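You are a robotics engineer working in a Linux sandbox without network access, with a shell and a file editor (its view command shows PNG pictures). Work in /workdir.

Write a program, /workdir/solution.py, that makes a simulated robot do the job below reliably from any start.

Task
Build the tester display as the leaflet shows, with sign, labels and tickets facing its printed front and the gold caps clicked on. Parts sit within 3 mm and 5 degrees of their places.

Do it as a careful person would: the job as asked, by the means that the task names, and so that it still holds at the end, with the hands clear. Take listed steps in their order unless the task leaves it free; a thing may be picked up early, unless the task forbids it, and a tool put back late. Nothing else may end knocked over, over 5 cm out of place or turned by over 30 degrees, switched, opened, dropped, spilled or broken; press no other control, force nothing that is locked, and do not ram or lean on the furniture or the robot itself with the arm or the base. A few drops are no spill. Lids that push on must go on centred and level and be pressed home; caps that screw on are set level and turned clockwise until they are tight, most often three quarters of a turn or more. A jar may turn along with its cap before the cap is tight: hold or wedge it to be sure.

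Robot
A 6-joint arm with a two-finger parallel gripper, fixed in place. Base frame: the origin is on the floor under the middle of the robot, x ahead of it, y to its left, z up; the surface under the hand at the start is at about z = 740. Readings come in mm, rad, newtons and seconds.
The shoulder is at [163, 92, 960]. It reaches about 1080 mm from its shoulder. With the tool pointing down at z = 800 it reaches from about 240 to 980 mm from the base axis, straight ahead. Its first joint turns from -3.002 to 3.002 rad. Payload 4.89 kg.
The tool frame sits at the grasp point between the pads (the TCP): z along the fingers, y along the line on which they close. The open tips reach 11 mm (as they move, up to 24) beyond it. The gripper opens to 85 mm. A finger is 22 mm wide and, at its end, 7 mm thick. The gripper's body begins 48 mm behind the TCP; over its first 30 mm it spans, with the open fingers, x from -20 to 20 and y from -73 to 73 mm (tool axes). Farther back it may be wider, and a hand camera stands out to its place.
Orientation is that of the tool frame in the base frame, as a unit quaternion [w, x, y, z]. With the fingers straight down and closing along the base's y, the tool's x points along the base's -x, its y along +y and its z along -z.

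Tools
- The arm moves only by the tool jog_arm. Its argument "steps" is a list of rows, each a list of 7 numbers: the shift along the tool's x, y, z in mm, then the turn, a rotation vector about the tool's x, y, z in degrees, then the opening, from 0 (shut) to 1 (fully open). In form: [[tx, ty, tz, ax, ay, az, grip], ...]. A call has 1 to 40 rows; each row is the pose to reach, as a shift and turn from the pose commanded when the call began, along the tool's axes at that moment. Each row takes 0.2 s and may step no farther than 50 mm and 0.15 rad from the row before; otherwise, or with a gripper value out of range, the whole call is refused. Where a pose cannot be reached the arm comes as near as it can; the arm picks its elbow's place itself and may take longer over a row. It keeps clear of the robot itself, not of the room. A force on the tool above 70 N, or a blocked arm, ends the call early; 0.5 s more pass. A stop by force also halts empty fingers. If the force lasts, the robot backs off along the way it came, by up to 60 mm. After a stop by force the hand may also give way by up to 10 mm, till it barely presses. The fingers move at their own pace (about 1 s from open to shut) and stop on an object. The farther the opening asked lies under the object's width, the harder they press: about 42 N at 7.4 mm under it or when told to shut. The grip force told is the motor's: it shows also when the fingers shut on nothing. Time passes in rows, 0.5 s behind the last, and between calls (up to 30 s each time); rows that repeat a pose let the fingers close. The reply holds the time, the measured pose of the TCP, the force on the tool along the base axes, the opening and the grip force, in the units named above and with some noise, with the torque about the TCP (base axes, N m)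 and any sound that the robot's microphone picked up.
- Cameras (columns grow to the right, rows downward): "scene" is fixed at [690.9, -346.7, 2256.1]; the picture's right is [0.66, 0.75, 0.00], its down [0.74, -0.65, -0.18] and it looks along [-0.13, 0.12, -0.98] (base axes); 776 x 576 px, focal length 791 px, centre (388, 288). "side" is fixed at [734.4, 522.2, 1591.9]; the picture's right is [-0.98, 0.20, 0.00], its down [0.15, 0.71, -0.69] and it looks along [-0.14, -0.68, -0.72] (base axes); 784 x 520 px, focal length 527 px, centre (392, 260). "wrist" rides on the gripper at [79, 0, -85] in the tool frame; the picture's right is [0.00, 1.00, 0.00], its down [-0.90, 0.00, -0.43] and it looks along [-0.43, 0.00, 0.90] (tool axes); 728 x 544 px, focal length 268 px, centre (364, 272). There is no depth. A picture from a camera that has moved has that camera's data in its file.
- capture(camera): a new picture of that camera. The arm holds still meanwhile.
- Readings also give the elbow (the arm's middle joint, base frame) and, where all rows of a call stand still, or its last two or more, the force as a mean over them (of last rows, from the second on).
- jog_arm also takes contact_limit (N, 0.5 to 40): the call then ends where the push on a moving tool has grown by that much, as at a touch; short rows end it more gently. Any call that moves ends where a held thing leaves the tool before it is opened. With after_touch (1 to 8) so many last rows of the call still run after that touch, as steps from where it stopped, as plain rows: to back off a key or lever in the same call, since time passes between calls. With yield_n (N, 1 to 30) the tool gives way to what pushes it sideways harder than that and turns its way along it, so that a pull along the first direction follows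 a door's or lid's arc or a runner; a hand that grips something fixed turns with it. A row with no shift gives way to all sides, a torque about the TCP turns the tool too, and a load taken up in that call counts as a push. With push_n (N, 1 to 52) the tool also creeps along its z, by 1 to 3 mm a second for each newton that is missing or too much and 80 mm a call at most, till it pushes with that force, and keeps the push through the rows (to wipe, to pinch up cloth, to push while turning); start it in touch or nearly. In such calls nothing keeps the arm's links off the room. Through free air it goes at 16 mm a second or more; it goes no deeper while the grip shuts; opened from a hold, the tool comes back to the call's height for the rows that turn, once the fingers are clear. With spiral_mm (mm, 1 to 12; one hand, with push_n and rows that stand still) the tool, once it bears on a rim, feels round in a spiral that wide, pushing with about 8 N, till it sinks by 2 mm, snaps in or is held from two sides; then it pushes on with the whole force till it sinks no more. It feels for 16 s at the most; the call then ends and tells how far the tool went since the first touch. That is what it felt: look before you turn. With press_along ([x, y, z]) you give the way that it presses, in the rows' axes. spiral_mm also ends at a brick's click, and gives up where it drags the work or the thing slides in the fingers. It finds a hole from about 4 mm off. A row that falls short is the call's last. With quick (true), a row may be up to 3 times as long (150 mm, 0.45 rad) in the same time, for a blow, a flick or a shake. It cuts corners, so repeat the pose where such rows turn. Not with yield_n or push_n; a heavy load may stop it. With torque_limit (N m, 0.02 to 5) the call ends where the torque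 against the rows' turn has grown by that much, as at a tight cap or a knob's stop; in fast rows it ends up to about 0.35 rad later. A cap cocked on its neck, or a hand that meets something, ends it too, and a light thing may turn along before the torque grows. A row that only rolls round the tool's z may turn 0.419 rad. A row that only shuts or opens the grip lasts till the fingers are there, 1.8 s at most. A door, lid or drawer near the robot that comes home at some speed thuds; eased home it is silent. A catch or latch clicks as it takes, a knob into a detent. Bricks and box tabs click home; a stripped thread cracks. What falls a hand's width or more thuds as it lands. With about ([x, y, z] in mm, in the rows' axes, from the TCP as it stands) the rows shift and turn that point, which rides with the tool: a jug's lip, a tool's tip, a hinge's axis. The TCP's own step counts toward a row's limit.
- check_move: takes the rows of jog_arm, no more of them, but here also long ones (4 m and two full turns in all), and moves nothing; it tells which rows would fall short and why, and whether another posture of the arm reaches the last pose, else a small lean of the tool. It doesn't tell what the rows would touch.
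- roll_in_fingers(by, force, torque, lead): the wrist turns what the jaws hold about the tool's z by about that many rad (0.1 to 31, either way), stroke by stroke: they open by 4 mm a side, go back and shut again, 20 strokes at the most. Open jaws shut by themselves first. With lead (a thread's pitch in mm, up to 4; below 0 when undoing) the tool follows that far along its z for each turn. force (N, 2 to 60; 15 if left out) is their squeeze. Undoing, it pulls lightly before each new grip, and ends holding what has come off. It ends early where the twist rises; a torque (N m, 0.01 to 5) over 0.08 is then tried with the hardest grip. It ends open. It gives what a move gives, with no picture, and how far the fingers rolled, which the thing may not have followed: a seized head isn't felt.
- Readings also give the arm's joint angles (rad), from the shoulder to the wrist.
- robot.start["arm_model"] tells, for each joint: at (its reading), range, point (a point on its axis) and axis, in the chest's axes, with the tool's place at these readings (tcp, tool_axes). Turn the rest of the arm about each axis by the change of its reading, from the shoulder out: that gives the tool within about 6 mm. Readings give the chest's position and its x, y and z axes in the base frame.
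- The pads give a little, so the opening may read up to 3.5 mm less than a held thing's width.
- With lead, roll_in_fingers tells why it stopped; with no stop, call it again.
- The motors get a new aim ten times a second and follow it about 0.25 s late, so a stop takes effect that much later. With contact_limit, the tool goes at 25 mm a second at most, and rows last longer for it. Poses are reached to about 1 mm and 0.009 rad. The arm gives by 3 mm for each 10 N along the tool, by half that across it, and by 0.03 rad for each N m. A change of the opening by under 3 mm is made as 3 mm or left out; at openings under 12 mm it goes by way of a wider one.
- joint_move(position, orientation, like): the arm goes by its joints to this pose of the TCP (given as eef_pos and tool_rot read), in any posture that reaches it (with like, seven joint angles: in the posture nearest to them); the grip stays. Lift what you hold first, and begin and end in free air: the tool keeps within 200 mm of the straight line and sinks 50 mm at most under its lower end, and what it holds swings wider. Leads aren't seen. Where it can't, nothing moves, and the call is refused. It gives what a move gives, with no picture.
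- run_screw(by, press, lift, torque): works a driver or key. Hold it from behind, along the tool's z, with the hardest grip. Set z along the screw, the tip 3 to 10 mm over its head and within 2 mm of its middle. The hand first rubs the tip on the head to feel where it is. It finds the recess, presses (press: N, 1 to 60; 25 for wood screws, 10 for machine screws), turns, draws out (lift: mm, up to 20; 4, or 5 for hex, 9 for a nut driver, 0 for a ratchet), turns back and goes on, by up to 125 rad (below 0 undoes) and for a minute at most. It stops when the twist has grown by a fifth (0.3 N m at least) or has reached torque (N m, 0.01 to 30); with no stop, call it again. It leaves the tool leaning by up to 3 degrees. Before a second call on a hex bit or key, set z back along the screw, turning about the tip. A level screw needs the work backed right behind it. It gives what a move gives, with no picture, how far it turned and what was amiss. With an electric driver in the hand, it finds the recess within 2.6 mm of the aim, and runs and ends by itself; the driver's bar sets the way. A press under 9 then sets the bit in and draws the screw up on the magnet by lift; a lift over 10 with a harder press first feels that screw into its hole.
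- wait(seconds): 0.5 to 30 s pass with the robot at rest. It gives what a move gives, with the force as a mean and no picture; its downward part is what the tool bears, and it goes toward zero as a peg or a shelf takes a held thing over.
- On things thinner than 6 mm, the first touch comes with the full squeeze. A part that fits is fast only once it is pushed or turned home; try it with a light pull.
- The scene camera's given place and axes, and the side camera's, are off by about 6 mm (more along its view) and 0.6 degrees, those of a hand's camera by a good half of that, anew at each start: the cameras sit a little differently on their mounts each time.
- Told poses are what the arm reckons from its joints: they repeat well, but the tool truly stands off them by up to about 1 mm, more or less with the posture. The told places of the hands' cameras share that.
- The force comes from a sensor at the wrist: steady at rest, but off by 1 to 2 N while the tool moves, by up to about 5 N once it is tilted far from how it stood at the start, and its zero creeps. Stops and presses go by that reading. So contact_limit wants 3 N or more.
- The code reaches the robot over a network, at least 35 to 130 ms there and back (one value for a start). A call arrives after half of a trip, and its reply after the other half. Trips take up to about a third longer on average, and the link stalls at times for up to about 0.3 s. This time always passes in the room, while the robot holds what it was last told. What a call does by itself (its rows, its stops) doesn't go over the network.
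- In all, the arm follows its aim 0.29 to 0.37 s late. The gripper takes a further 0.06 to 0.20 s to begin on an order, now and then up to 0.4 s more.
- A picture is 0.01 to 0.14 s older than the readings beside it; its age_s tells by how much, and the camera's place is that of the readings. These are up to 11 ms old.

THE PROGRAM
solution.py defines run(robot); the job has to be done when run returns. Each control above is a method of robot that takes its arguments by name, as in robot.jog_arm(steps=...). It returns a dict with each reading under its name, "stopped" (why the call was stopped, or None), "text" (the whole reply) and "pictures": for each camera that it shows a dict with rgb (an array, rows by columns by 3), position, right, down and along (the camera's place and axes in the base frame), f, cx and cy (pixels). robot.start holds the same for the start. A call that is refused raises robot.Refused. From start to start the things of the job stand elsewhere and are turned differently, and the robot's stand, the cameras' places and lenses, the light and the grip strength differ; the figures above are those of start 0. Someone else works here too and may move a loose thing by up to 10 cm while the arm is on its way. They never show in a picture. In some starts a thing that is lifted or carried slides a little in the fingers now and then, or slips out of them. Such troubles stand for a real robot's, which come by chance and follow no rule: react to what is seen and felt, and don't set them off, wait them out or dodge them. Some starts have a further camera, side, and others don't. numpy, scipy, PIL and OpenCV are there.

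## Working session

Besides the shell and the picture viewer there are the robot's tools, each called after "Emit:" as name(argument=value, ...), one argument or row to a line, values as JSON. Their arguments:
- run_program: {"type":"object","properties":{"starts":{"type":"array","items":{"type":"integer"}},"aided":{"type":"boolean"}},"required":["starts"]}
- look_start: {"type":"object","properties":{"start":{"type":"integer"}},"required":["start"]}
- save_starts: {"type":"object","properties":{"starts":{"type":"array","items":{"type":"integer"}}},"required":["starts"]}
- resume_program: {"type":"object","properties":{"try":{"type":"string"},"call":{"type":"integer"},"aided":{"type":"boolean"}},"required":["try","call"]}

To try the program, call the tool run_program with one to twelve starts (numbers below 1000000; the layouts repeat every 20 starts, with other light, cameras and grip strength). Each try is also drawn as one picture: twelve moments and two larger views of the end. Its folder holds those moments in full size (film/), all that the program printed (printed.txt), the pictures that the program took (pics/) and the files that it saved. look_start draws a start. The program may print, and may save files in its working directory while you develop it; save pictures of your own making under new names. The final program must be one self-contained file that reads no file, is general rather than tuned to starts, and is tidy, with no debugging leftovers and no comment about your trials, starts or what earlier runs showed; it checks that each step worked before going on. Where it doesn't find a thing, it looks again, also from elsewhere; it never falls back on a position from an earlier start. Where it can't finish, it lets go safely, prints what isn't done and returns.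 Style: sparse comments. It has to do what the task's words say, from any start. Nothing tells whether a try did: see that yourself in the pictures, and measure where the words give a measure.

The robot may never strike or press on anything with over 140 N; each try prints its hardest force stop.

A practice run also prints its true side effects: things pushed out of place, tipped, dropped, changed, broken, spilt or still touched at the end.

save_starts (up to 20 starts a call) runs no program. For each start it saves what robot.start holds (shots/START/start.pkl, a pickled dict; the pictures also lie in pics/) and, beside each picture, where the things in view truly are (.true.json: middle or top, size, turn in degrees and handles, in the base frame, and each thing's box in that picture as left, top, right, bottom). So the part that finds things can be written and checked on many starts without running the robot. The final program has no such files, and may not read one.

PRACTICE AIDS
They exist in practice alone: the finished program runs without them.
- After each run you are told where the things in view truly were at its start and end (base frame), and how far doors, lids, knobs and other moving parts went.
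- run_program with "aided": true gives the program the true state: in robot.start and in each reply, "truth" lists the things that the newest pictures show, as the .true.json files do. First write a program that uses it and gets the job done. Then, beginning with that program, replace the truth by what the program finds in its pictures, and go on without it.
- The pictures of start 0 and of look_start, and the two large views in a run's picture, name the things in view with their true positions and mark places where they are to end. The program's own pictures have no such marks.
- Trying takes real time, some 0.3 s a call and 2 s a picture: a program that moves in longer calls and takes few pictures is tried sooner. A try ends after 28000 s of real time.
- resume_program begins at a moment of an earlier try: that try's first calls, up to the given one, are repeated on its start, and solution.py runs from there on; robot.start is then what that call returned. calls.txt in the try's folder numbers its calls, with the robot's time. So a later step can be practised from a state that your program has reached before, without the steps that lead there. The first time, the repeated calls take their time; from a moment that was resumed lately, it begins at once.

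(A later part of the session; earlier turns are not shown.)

```bash
cd /workdir; wc -l dev/p*.py dev/tail.py; cat dev/build.sh; cat dev/tail.py; cat dev/inject1.py; ls dev runs
```

```text
   241 dev/p1.py
   217 dev/p2.py
   500 dev/p3.py
   180 dev/p4.py
   419 dev/p5.py
   723 dev/p6.py
    24 dev/plans.py
   130 dev/tail.py
  2434 total
#!/bin/bash
# [INJ=file] build.sh [clean | statefile]
cd /workdir
if [ "$1" = clean ]; then cat dev/p[1-9].py | grep -v '#dbg$' > solution.py
else cat dev/p[1-9].py dev/tail.py $INJ > solution.py
  if [ -n "$1" ]; then echo "RESUME = '$(realpath $1)'" >> solution.py; else echo "RESUME = None" >> solution.py; fi
fi
python3 -m py_compile solution.py && wc -l solution.py


# ---- debugging trailer
import os as _os, pickle as _pickle, time as _time, traceback as _tb
np.set_printoptions(precision=2, suppress=True, linewidth=220)
_S = {"calls": 0, "time": 0.0, "views": [], "file": None}


def _fmt(a):
    if isinstance(a, (float, np.floating)):
        return f"{a:.2f}"
    if isinstance(a, (list, tuple)):
        return "[" + " ".join(_fmt(x) for x in a) + "]"
    return str(a)


def dbg(*a, level=1):
    if _S["file"] is None:
        _S["file"] = open("dbg.txt", "a")
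    _S["file"].write(f"{level} #{_S['calls']} t={_S['time']:.0f} c={_time.process_time():.0f} " + " ".join(_fmt(x) for x in a) + "\n")
    _S["file"].flush()


def dbg_view(view):
    _os.makedirs("views", exist_ok=True)
    d = dict(view.__dict__)
    d["rgb"] = np.clip(view.rgb, 0, 255).astype(np.uint8)
    d["blockers"] = [(s.half, s.round, s.pose) for s in view.blockers]
    _pickle.dump(d, open(f"views/{_S['calls']:04d}.pkl", "wb"))


_PF = ("pose", "home", "last_seen", "doubted", "done", "clicked", "flaw")


def _dump(b):
    return dict(leaflet=b.leaflet, mat=b.mat, base=b.base, error=b.error, surveyed=b.surveyed, upset=b.upset,
                balance=b.balance, mounts=b.mounts, held=b.held and b.held.name, hold=b.hold,
                grasp=b.grasp and (b.grasp.tool, b.grasp.width, b.grasp.opening),
                parts={p.name: {k: getattr(p, k) for k in _PF} for p in b.parts}, aim=b.arm.aim, opening=b.arm.opening,
                start={k: v for k, v in _S["start"].items() if k != "pictures"}, calls=_S["calls"])


def _load(b, d):
    b.mat, b.base, b.error, b.balance, b.mounts, b.hold = (d[k] for k in ("mat", "base", "error", "balance", "mounts", "hold"))
    b.surveyed, b.upset = d.get("surveyed", True), d.get("upset", False)
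    b.leaflet = d.get("leaflet")
    b.grasp = d.get("grasp") and Grasp(*(*d["grasp"], 40)[:3])
    racks = [p[:3, 3] for h, r, p in d.get("racks", [])]
    for p in b.parts:
        v = d["parts"][p.name]
            p.__dict__.update(v)
        else:
            p.pose, p.done = v
            p.clicked = p.done and p.kind is CAP
            old = [q for h, r, q in d["racks"] if p.kind.rack and np.allclose(2 * h, p.kind.rack)]
            if old:
                q = old[[o.name for o in b.parts if o.kind is p.kind].index(p.name)]
                p.home = standing((*q[:2, 3], b.mat[2, 3] + RACK_FLOOR), heading(q))
        if p.name == d["held"]:
            b.held = p
    b.arm.aim, b.arm.opening, b.extra = d["aim"], d["opening"], d.get("extra")


def dbg_state(b, name, **extra):
    _os.makedirs("states", exist_ok=True)
    _pickle.dump(dict(_dump(b), extra=extra), open(f"states/{_S['calls']:04d}_{name.replace(' ', '_')}.pkl", "wb"))


class _Spy:
    def __init__(self, robot):
        self._r, self.start, self.Refused = robot, robot.start, robot.Refused

    def __getattr__(self, name):
        def call(**k):
            _S["calls"] += 1
            b, todo = _S.get("builder"), _S.get("inject", [])
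            hit = [t for t in todo if b and b.held and t[0] == b.held.name]
            if hit and name == "jog_arm" and len(k["steps"]) >= 8 and any(f.name == "travel" for f in _tb.extract_stack()):
                todo.remove(hit[0])
                rows, g = k["steps"], k["steps"][0][6]
                n = max(1, min(len(rows) - 2, int(hit[0][1] * len(rows))))
                wide = min(1.0, (b.arm.width + 12) / 85)
                self._r.jog_arm(steps=rows[:n] + [row[:6] + [wide] for row in rows[n:n + 2]])
                r = dict(self._r.jog_arm(steps=[[0, 0, 0, 0, 0, 0, wide]] * 3 + [[0, 0, 0, 0, 0, 0, g]]), stopped="injected drop")
                _S["calls"] += 1
                dbg("INJECTED", hit[0][0], untwist(inv(b.mat) @ b.arm.pose))
                return r
            r = getattr(self._r, name)(**k)
            if "time" in r:
                _S["time"] = r["time"]
            if r.get("truth"):
                _S["truth"] = r["truth"]
                if name == "capture":
                    _os.makedirs("truth", exist_ok=True)
                    _pickle.dump(r["truth"], open(f"truth/{_S['calls']:04d}.pkl", "wb"))
            if name != "capture":
                open("texts.txt", "a").write(f"#{_S['calls']} {r['text']}\n")
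            return r
        return call


_run = run
INJECT = {}


def run(robot):
    spy = _Spy(robot)
    _S["start"] = dict(robot.start)
    _S["inject"] = list(INJECT.get(int(_os.getcwd().split("start")[-1]), []))
    if INJECT:
        see_to = Builder.see_to

        def lenient(self, part):
            try:
                see_to(self, part)
            except Trouble as t:
                dbg("GAVE UP", t)
                if any(part in other.hosts for other in self.parts):
                    raise
        Builder.see_to = lenient
    if RESUME:
        d = _pickle.load(open(RESUME, "rb"))
        _S["calls"], _S["resume"] = d["calls"], d
        _S["start"] = spy.start = {**d["start"], **robot.start}
    try:
        _run(spy)
    except Exception:
        dbg(_tb.format_exc())
        print(_tb.format_exc()[-600:])
INJECT = {
 1: [("left post", .3), ("left cap", .5), ("green pot", .5), ("green ticket", .5)],
 2: [("sign", .15), ("steel cup", .5), ("blue ticket", .2)],
 3: [("sign", .6), ("pink tester", .5), ("brown ticket", .8)],
 4: [("right post", .7), ("left support", .4), ("teal tester", .8), ("blue pot", .8)],
 5: [("right cap", .85), ("shelf", .3), ("steel cup", .8)],
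 6: [("sign", .9), ("shelf", .8), ("brown pot", .2), ("green ticket", .85)],
}
dev:
__pycache__
ba.py
build.sh
cases.py
descents.py
dims.py
ed.py
ev_t.py
exp.sh
find_t.py
h.py
hold_t.py
inject1.py
labels.py
leaf_t.py
lids.py
log.sh
m2.py
m3.py
m4.py
m5.py
marks_t.py
marks_t2.py
mont.py
np_t.py
old
old2
old3
p1.py
p2.py
p3.py
p4.py
p5.py
p6.py
plans.py
search_t.py
self_t.py
sets.json
show.py
slides.py
t.py
t1.py
t2.py
t3.py
t4.py
t5.py
t6.py
t7.py
tail.py
x0.pkl
x1.py
x2.py
x3.py
x4.py

runs:
002_start9
003_start0
004_start0
005_start0
006_start0
007_start0
008_start0
009_start0
009_start4
009_start6
010_start0
011_start0
012_start0
013_start6
014_start1
014_start12
014_start3
014_start6
015_start0
015_start1
015_start2
015_start3
015_start4
015_start5
015_start7
015_start8
016_start7
017_start10
017_start11
017_start13
017_start14
017_start15
017_start16
017_start17
017_start18
017_start21
017_start22
017_start28
017_start9
018_start0
018_start14
018_start18
018_start21
018_start28
018_start7
019_start1
019_start2
019_start3
019_start4
019_start5
019_start6
```

```bash
cd /workdir; cat dev/p1.py dev/p2.py
```

```text
"""Builds the tester display from the kit on the mat, step by step as its leaflet shows.

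Lengths are in mm and angles in degrees. Poses are 4 x 4 matrices. A part's frame sits in
the middle of its foot, with x to the right, y to the back and z up.
"""
import collections
import contextlib
import functools
import itertools
from dataclasses import dataclass

import cv2
import numpy as np
from scipy.ndimage import gaussian_filter1d, label, maximum_filter
from scipy.optimize import least_squares
from scipy.spatial.transform import Rotation

inv = np.linalg.inv
norm = np.linalg.norm
UP = np.array([0.0, 0.0, 1.0])


class Trouble(Exception):
    """A step went wrong; it may be worth another attempt."""


class NoWay(Trouble):
    """The hand can't get where it is to go."""


# ---------------------------------------------------------------- geometry

def frame(rotation=np.eye(3), origin=(0, 0, 0)):
    pose = np.eye(4)
    pose[:3, :3], pose[:3, 3] = rotation, origin
    return pose


def shift(x=0.0, y=0.0, z=0.0):
    return frame(origin=(x, y, z))


def turn(x=0.0, y=0.0, z=0.0):
    return frame(Rotation.from_rotvec([x, y, z], degrees=True).as_matrix())


def twist(six):
    return shift(*six[:3]) @ turn(*six[3:])


def untwist(pose):
    return np.r_[pose[:3, 3], Rotation.from_matrix(pose[:3, :3]).as_rotvec(degrees=True)]


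def apply(pose, points):
    return np.asarray(points, float) @ pose[:3, :3].T + pose[:3, 3]


def unit(vector):
    return vector / np.maximum(norm(vector, axis=-1, keepdims=True), 1e-9)


def wrap(angle, period=360.0):
    return (angle + period / 2) % period - period / 2


def heading(pose):
    return np.degrees(np.arctan2(pose[1, 0], pose[0, 0]))


def tilt(pose):
    return np.degrees(np.arccos(np.clip(pose[2, 2], -1, 1)))


def slant(tool):
    """How far a tool pose, or each of many, is from pointing straight down."""
    return np.degrees(np.arccos(np.clip(-tool[..., 2, 2], -1, 1)))


def standing(origin, yaw):
    return shift(*origin) @ turn(z=yaw)


def raised(pose, height):
    return shift(z=height) @ pose


def pointing_down(yaw=0.0, lean=0.0):
    """Tool turn; at yaw 0 the camera is in front, and lean tips the hand to the camera's side."""
    return turn(z=yaw) @ frame([[0, -1, 0], [-1, 0, 0], [0, 0, -1]]) @ turn(y=-lean)


class Solid:
    """A box, or an upright cylinder, between two corners."""

    def __init__(self, low, high, round_=False, pose=np.eye(4)):
        low, high = np.minimum(low, high), np.maximum(low, high)
        self.half, self.round = (high - low) / 2, round_
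        self.pose = pose @ shift(*(low + high) / 2)

    def at(self, pose, grow=0.0):
        return Solid(-self.half - grow, self.half + grow, self.round, pose @ self.pose)

    def local(self, points):
        return (points - self.pose[:3, 3]) @ self.pose[:3, :3]

    def distance(self, points):
        q = np.abs(self.local(points))
        if self.round:
            q = np.stack([np.hypot(q[:, 0], q[:, 1]), q[:, 2]], 1) - self.half[1:]
        else:
            q = q - self.half
        return norm(np.maximum(q, 0), axis=1) + np.minimum(q.max(1), 0)

    def hides(self, eye, points):
        start = self.local(eye)
        way = self.local(points) - start
        way[np.abs(way) < 1e-9] = 1e-9
        a, b = (-self.half - start) / way, (self.half - start) / way
        enter, leave = np.minimum(a, b), np.maximum(a, b)
        if self.round:
            square = (way[:, :2] ** 2).sum(1)
            middle = -way[:, :2] @ start[:2] / square
            chord = middle ** 2 - (start[:2] @ start[:2] - self.half[0] ** 2) / square
            chord = np.sign(chord) * np.sqrt(np.abs(chord))
            enter[:, :2], leave[:, :2] = (middle - chord)[:, None], (middle + chord)[:, None]
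        return np.maximum(enter.max(1), 0) < np.minimum(leave.min(1), 1)

    def surface(self, spacing):
        axes = [np.linspace(-h, h, int(np.ceil(2 * h / spacing)) + 1) for h in self.half]
        grid = np.stack(np.meshgrid(*axes), -1).reshape(-1, 3)
        grid = grid[(np.abs(grid) > self.half - 1e-6).any(1)]
        if self.round:
            grid[:, :2] = unit(grid[:, :2]) * np.abs(grid[:, :2]).max(1, keepdims=True)
        return apply(self.pose, grid)


def block(width, depth, bottom, top, x=0.0, y=0.0):
    return Solid((x - width / 2, y - depth / 2, bottom), (x + width / 2, y + depth / 2, top))


def drum(radius, bottom, top):
    return Solid((-radius, -radius, bottom), (radius, radius, top), True)


# Edge samples are rows of: point, tangent, the normals of the two faces that meet there.

def line(a, b, first, second=None, spacing=None):
    a, b = np.array(a, float), np.array(b, float)
    length = norm(b - a)
    end = min(1.5, length / 4)
    count = max(2, int(length / spacing)) if spacing else int(7 + 1.4 * np.sqrt(length))
    along = np.linspace(end, length - end, count)[:, None]
    rest = np.r_[unit(b - a), first, first if second is None else second]
    return np.hstack([a + along * unit(b - a), np.tile(rest, (len(along), 1))])


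def loop(corners, normal=UP, spacing=2.5):
    return np.vstack([line(a, b, normal, spacing=spacing)
                      for a, b in zip(corners, np.roll(corners, -1, 0))])


def rectangle(width, depth, z, x=0.0, y=0.0, hole=False, spacing=2.5):
    corners = [(x + a * width / 2, y + b * depth / 2, z)
               for a, b in ((-1, -1), (1, -1), (1, 1), (-1, 1))]
    return loop(corners[::-1] if hole else corners, spacing=spacing)


def circle(radius, z, x=0.0, y=0.0, hole=False, face=UP, count=40):
    angle = np.arange(count) * 2 * np.pi / count
    out = np.c_[np.cos(angle), np.sin(angle), 0 * angle]
    flat = np.tile(face, (count, 1))
    return np.hstack([radius * out + (x, y, z), np.cross(UP, out) * (-1 if hole else 1),
                      flat, flat if hole else out])


def prism(corners, across):
    """Edges of a polygon that is drawn out to both sides by the vector across."""
    corners, across = np.array(corners, float), np.array(across, float)
    following = np.roll(corners, -1, 0)
    sense = np.sign(np.cross(corners, following).sum(0) @ across)
    outward = sense * unit(np.cross(following - corners, across))
    edges = []
    for i, (a, b) in enumerate(zip(corners, following)):
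        edges += [line(a + s * across, b + s * across, outward[i], s * unit(across)) for s in (-1, 1)]
        edges.append(line(a - across, a + across, outward[i], outward[i - 1]))
    return np.vstack(edges)


class Shape:
    """A part's solids and edges. With bright, its face is brighter than what borders it."""

    def __init__(self, solids, edges, bright=False, dome=None):
        self.solids, self.edges, self.bright, self.dome = solids, np.vstack(edges), bright, dome
        self.bulk = solids + ([drum(dome[1], dome[0], sum(dome))] if dome else [])
        self.height = max(s.pose[2, 3] + s.half[2] for s in self.bulk)
        self.skin = np.vstack([s.surface(6) for s in self.bulk])
        if dome:
            over = self.skin[:, 2] > dome[0]
            self.skin[over] = dome[0] * UP + dome[1] * unit(self.skin[over] - dome[0] * UP)
        self.middle = self.height / 2 * UP
        self.radius = norm(self.skin - self.middle, axis=1).max()

    def distance(self, points):
        distances = [solid.distance(points) for solid in self.solids]
        if self.dome:
            distances.append(norm(points - self.dome[0] * UP, axis=1) - self.dome[1])
        return np.min(distances, axis=0)

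    def patches(self, count, rng):
        """Points spread evenly over its surface, and their normals."""
        points = rng.uniform(self.skin.min(0) - 1, self.skin.max(0) + 1, (60 * count, 3))
        points = points[np.abs(self.distance(points)) < 0.6][:count]
        slopes = [self.distance(points + 0.1 * way) - self.distance(points) for way in np.eye(3)]
        return points, unit(np.stack(slopes, 1))

    def outline(self, eye):
        """Points and tangents of the edges that show from eye."""
        sight = unit(eye - self.edges[:, :3])
        facing = np.maximum((sight * self.edges[:, 6:9]).sum(1), (sight * self.edges[:, 9:]).sum(1))
        found = [self.edges[facing > 0.02, :6]]
        off_axis = norm(eye[:2])
        for solid in self.solids:
            if solid.round and off_axis > 1.3 * solid.half[0]:
                for side in (-1, 1):
                    angle = np.arctan2(eye[1], eye[0]) + side * np.arccos(solid.half[0] / off_axis)
                    point = solid.pose[:3, 3] + solid.half[0] * np.r_[np.cos(angle), np.sin(angle), 0]
                    found.append(line(point - solid.half * UP, point + solid.half * UP, UP)[:, :6])
        if self.dome:
            centre, radius = self.dome[0] * UP, self.dome[1]
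            sight, sine = unit(eye - centre), radius / norm(eye - centre)
            side = unit(np.cross(sight, (1.0, 0.01, 0.0)))
            rim = circle(radius * np.sqrt(1 - sine ** 2), radius * sine)[:, :6].reshape(-1, 2, 3)
            rim = (rim @ [side, np.cross(sight, side), sight]).reshape(-1, 6)
            found.append(rim[rim[:, 2] > 0] + np.r_[centre, 0, 0, 0])
        found = np.vstack(found)
        for solid in self.solids:
            found = found[~solid.at(np.eye(4), -0.4).hides(eye, found[:, :3])]
        return found[:, :3], found[:, 3:]


# ---------------------------------------------------------------- the kit and the leaflet

TABLE_Z = 740.0
MAT_SIZE, MAT_THICKNESS = (866.0, 320.0), 9.0
BASE_THICKNESS, LEAFLET_WIDTH, WALL_Y = 26.0, 420.0, 485.0
POST_X, POST_Y, SUPPORT_X, SHELF_Y, POT_Y, TICKET_Y = 107.5, 71.0, 118.0, 21.0, -41.0, -78.0
POT_XS, TESTER_XS = (-96.0, -32.0, 32.0, 96.0), (-81.0, -27.0, 27.0, 81.0)
POST_TOP, GROOVE, SHOULDER, SHELF_TOP = 210.0, 60.0, 66.0, 18.0
LABEL_HALF_ANGLE, LABEL_HEIGHTS = 52.0, np.arange(19.0, 56.0, 1.5)


class Plate(Shape):
    """A white board with slots (x, y, width, depth) and round wells (x, y, radius) in its top."""

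    def __init__(self, size, bottom, top, slots, wells):
        self.size, self.slots, self.wells = size, slots, wells
        edges = [rectangle(*size, top, spacing=5)]
        edges += [rectangle(w, d, top, x, y, hole=True) for x, y, w, d in slots]
        edges += [circle(r, top, x, y, hole=True, count=28) for x, y, r in wells]
        super().__init__([block(*size, bottom, top)], edges, bright=True)

    def drawing(self, cell):
        x, y = grid_of(np.array(self.size) / 2 + 9, cell / 3)
        shade = np.where((np.abs(x) < self.size[0] / 2) & (np.abs(y) < self.size[1] / 2), 1.0, 0.55)
        for cx, cy, width, depth in self.slots:
            shade[(np.abs(x - cx) < width / 2) & (np.abs(y - cy) < depth / 2)] = 0.3
        for cx, cy, radius in self.wells:
            shade[np.hypot(x - cx, y - cy) < radius] = 0.8
        return cv2.resize(shade.astype(np.float32), None, fx=1 / 3, fy=1 / 3,
                          interpolation=cv2.INTER_AREA)


def grid_of(half, cell):
    return np.meshgrid(*[np.arange(-(h // cell), h // cell + 1) * cell for h in half])


def post_shape():
    middle = POST_TOP / 2
    edges = prism([(-10, -9, middle), (10, -9, middle), (10, 9, middle), (-10, 9, middle)],
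                  (0, 0, middle))
    edges = edges[(edges[:, 0] < 9.9) | (np.abs(edges[:, 1]) > 3.9) | (edges[:, 2] < middle)]
    mouth = [(10, -3.9, POST_TOP), (4, -3.9, POST_TOP), (4, 3.9, POST_TOP), (10, 3.9, POST_TOP)]
    return Shape([block(20, 18, 0, POST_TOP), drum(3.1, POST_TOP, POST_TOP + 9)],
                 [edges] + [line(a, b, UP) for a, b in zip(mouth, mouth[1:])])


def stepped(width, shoulder, upper_width, top):
    half = [(width / 2, 0), (width / 2, shoulder), (upper_width / 2, shoulder), (upper_width / 2, top)]
    return half + [(-a, z) for a, z in half[::-1]]


def spots(xs, ys, zs):
    return np.array(list(itertools.product(xs, ys, zs)), float)


@dataclass(eq=False)
class Kind:
    shape: Shape
    core: np.ndarray            # points well inside it, to find it by its colour
    widths: dict                # tool yaw in its frame: width between the pads
    grips: list                 # x and height of the grip's middle, and how far the tips go beyond
    margins: tuple = (14, 12)   # how much wider the fingers open to take it and to leave it
    rack: tuple = None          # width, depth and height of its share of the rack that it comes in
    squeeze: float = 10         # how far under its width the fingers are sent
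    spins: tuple = (0,)         # the turns in which it fits its place
    leans: tuple = (0, 10, -10, 15, 20, -20, 25, -25, 30, -30, 35, -35, 40, -40)
    pinches: tuple = ()         # frames and widths at which to take it when it has fallen
    twins: tuple = ((0, 0),)    # flips and turns after which it looks much the same
    prints: tuple = ()          # other colours than its own, and the solids within which it has them
    plain: float = 0.65         # the share of its outline that a good view bears out at least

    @property
    def round(self):
        return self.shape.solids[0].round

    def twin(self, flip, spin):
        body = POST_TOP if self is POST else self.shape.height
        return shift(z=body / 2) @ turn(y=flip) @ turn(z=spin) @ shift(z=-body / 2)


def all_round(width):
    return dict.fromkeys(ANY_WAY, width)


def end_to_end(middle, length, x=0.0):
    return shift(x, 0, middle) @ turn(x=90), {90: length, -90: length}


ANY_WAY = tuple(range(-180, 180, 10))
END_FOR_END = ((0, 0), (180, 0))
FOUR_WAYS = tuple(itertools.product((0, 180), (0, 180)))
BASE = Plate((272.4, 182.3), -BASE_THICKNESS, 0,
             [(s * POST_X, POST_Y, 20.5, 18.3) for s in (-1, 1)]
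             + [(s * SUPPORT_X, SHELF_Y, 8.4, 58.3) for s in (-1, 1)]
             + [(x, TICKET_Y, 40.8, 3.5) for x in POT_XS[:3]], [(x, POT_Y, 21.8) for x in POT_XS])
MAT = Shape([block(*MAT_SIZE, -MAT_THICKNESS, 0)], [rectangle(*MAT_SIZE, 0, hole=True, spacing=10)],
            bright=True)
RACK_FLOOR = 4.0

POST_WIDTHS = {0: 20, 180: 20, 90: 18, -90: 18}
POST = Kind(post_shape(), spots([0], [0], range(40, 205, 20)), POST_WIDTHS, [(0, 194, 15)],
            rack=(64, 46, 22), pinches=[(shift(z=z), POST_WIDTHS) for z in (185, 160, 130)],
            twins=tuple(itertools.product((0, 180), (0, 180, 90, -90))))
SIGN = Kind(Shape([block(206, 3, 0, 58), block(184, 3, 58, 88)],
                  [prism([(a, 0, z) for a, z in stepped(205.6, 58, 183.6, 88)], (0, 1.5, 0)),
                   loop([(-90, -1.5, 2), (90, -1.5, 2), (90, -1.5, 86), (-90, -1.5, 86)],
                        (0, -1, 0), None)]),
            spots([-84, -36, 0, 40, 84], [0], [20, 76]), {90: 3, -90: 3},
            [(x, 70, 15) for x in (0, 15, -15, 25, -25, 35, -35)], (18, 14), rack=(236, 36, 17),
            pinches=[end_to_end(29, 58, x) for x in (96, -96, 99, -99)],
            twins=FOUR_WAYS, prints=[("white", block(220, 9, -9, 99)), ("sign", block(180, 2.5, 2, 86, y=-2)),
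                                     ("gold", drum(21, 0.7, 4).at(shift(-61, 0, 44) @ turn(x=90)))])
CAP = Kind(Shape([drum(12.4, 0, 12)], [circle(12.4, 0, face=-UP), circle(12.4, 12, face=0 * UP),
                                       circle(3.3, 0, hole=True, face=-UP, count=12)], dome=(10.9, 12.5)),
           spots([-6, 0, 6], [-6, 0, 6], [11]), all_round(24.8), [(0, 8, 6), (0, 9, 3.5), (0, 10, 2.5)],
           spins=ANY_WAY, leans=(0, 10, -10, 20, -20, 30, -30),
           pinches=[(shift(z=10), all_round(24.8)), end_to_end(11.7, 23.4)])
SUPPORT = Kind(Shape([block(8, 58, 0, SHOULDER), block(8, 28, SHOULDER, 84)],
                     [prism([(0, a, z) for a, z in stepped(57.8, 65.6, 28, 83.6)], (4, 0, 0))]),
               spots([0], [-22, 0, 22], [25, 42, 60]), {0: 8, 180: 8}, [(0, 66, 15)],
               rack=(64, 82, 15), spins=(0, 180),
               pinches=[(shift(z=55), {0: 8, 180: 8}), (shift(z=76), {90: 28, -90: 28}),
                        (shift(z=45), {90: 58, -90: 58})])
SHELF = Kind(Plate((268.1, 56.2), 0, SHELF_TOP, [(s * SUPPORT_X, 0, 8.9, 28.9) for s in (-1, 1)],
                   [(x, 0, 15.9) for x in TESTER_XS]),
             None, {0: 31, 180: 31}, [(0, 14, 3.5)], (16, 12), spins=(0, 180), leans=(0, 6, 9))
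TESTER = Kind(Shape([drum(14.9, 2, 67), drum(10.4, 72, 86.5)],
                    [circle(10.4, 86.5), circle(14.9, 1.5, face=-UP)]),
              np.vstack([spots([-5, 5], [-5, 5], [68, 80]), spots([-8, 8], [0], [8])]),
              all_round(30), [(0, 60, 8)], (12, 8),
              pinches=[(shift(z=z), all_round(width)) for z, width in ((54, 30), (32, 30), (80, 20.8))],
              twins=END_FOR_END, prints=[("white", block(24, 12, 17, 57, y=-14))])
POT = Kind(Shape([drum(20.6, 1, 24), drum(21.2, 24, 34.7), drum(20, 34.7, 36)],
                 [circle(20, 36), circle(21.2, 34.7), circle(20.3, 0.3, face=-UP)]),
           np.vstack([circle(16, 30, count=10)[:, :3], circle(16, 8, count=6)[:, :3]]),
           all_round(42), [(0, 28, 8)], (12, 8), squeeze=3, twins=END_FOR_END, plain=0.5,
           pinches=[(shift(z=20), all_round(42)), end_to_end(18, 36)])
CUP = Kind(Shape([drum(20.9, 0, 45)],
                 [circle(20.9, 45), circle(19.6, 45, hole=True), circle(20.9, 0, face=-UP)]),
           np.vstack([circle(15, 45, count=10)[:, :3], circle(7, 45, count=4)[:, :3]]),
           all_round(41.8), [(0, 34, 10)], (12, 8), spins=ANY_WAY,
           pinches=[(shift(z=24), all_round(41.8))], twins=END_FOR_END, plain=0.5,
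           prints=[("dark", drum(19, 44, 47))])
TICKET = Kind(Shape([block(40, 3, 0, 27.8)],
                    [prism([(-19.9, 0, 0), (19.9, 0, 0), (19.9, 0, 27.7), (-19.9, 0, 27.7)],
                           (0, 1.5, 0))]),
              spots([-16, -8, 0, 8, 16], [0], [24]), {0: 40, 180: 40}, [(0, 20, 6)], (12, 8),
              rack=(84, 36, 11), squeeze=3, twins=FOUR_WAYS,
              pinches=[(shift(z=22), {0: 40, 180: 40}), (shift(z=14), {0: 40, 180: 40}), end_to_end(13.9, 27.8)])

# Hue, its tolerance, and the range of saturation.
COLOURS = {"mat": (211, 25, 0.10, 0.42), "wood": (26, 9, 0.40, 0.90), "sign": (156, 20, 0.22, 1),
           "gold": (42, 8, 0.45, 1), "pink": (340, 18, 0.33, 1), "teal": (179, 14, 0.36, 1),
           "orange": (28, 9, 0.62, 1), "purple": (268, 20, 0.30, 1), "green": (118, 26, 0.20, 1),
           "blue": (220, 12, 0.45, 1), "brown": (18, 9, 0.28, 0.85), "steel": (0, 999, -1, 0.16),
           "white": (0, 999, -1, 0.09), "dark": (0, 999, -1, 1)}
BRIGHTNESS = {"steel": (25, 160), "white": (90, 999), "dark": (-1, 35)}


@dataclass(eq=False)
class Part:
    """A part, its place on the base, how deep it sinks in there, and the parts that take it."""
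    name: str
    kind: Kind
    colour: str
    place: np.ndarray
    depth: float
    hosts: tuple = ()
    pose: np.ndarray = None     # None while it isn't known where it is
    home: np.ndarray = None     # where it stood in its rack
    last_seen: np.ndarray = None
    doubted: bool = False
    done: bool = False
    clicked: bool = False
    flaw: str = None

    @property
    def colours(self):
        return list(dict.fromkeys([self.colour] + [colour for colour, _ in self.kind.prints]))

    @property
    def own_colours(self):
        return (self.colour, "white") if self.kind is SIGN else (self.colour,)

    @property
    def fallen(self):
        return tilt(self.pose) > 20

    def lose(self, pose=None):
        self.last_seen = apply(self.pose if pose is None else pose, self.kind.shape.middle)
        self.pose = None

    def solids(self):
        return [solid.at(self.pose) for solid in self.kind.shape.bulk]


def leaflet():
    """The parts in the order of the leaflet's steps 2 to 9; step 1 is the base."""
    sides = (("left", -1), ("right", 1))
    post_foot = support_foot = -18.0
    post_top, shelf_foot = post_foot + POST_TOP, support_foot + SHOULDER
    posts = [Part(f"{side} post", POST, "wood", standing((s * POST_X, POST_Y, post_foot), 90 + 90 * s),
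                  -post_foot) for side, s in sides]
    sign = Part("sign", SIGN, "sign", shift(0, POST_Y, post_top - GROOVE), GROOVE, posts)
    caps = [Part(f"{side} cap", CAP, "gold", shift(s * POST_X, POST_Y, post_top), 9, [post])
            for (side, s), post in zip(sides, posts)]
    supports = [Part(f"{side} support", SUPPORT, "wood", shift(s * SUPPORT_X, SHELF_Y, support_foot),
                     -support_foot) for side, s in sides]
    shelf = Part("shelf", SHELF, "white", shift(0, SHELF_Y, shelf_foot), 20, supports)
    testers = [Part(f"{colour} tester", TESTER, colour, shift(x, SHELF_Y, shelf_foot + SHELF_TOP - 12),
                    12, [shelf]) for colour, x in zip(("pink", "teal", "orange", "purple"), TESTER_XS)]
    creams = list(zip(("green", "blue", "brown"), POT_XS))
    pots = [Part(f"{colour} pot", POT, colour, shift(x, POT_Y, -8), 8) for colour, x in creams]
    cup = Part("steel cup", CUP, "steel", shift(POT_XS[3], POT_Y, -8), 8)
    tickets = [Part(f"{colour} ticket", TICKET, colour, shift(x, TICKET_Y, -8), 8) for colour, x in creams]
    return [*posts, sign, *caps, *supports, shelf, *testers, *pots, cup, *tickets]
```

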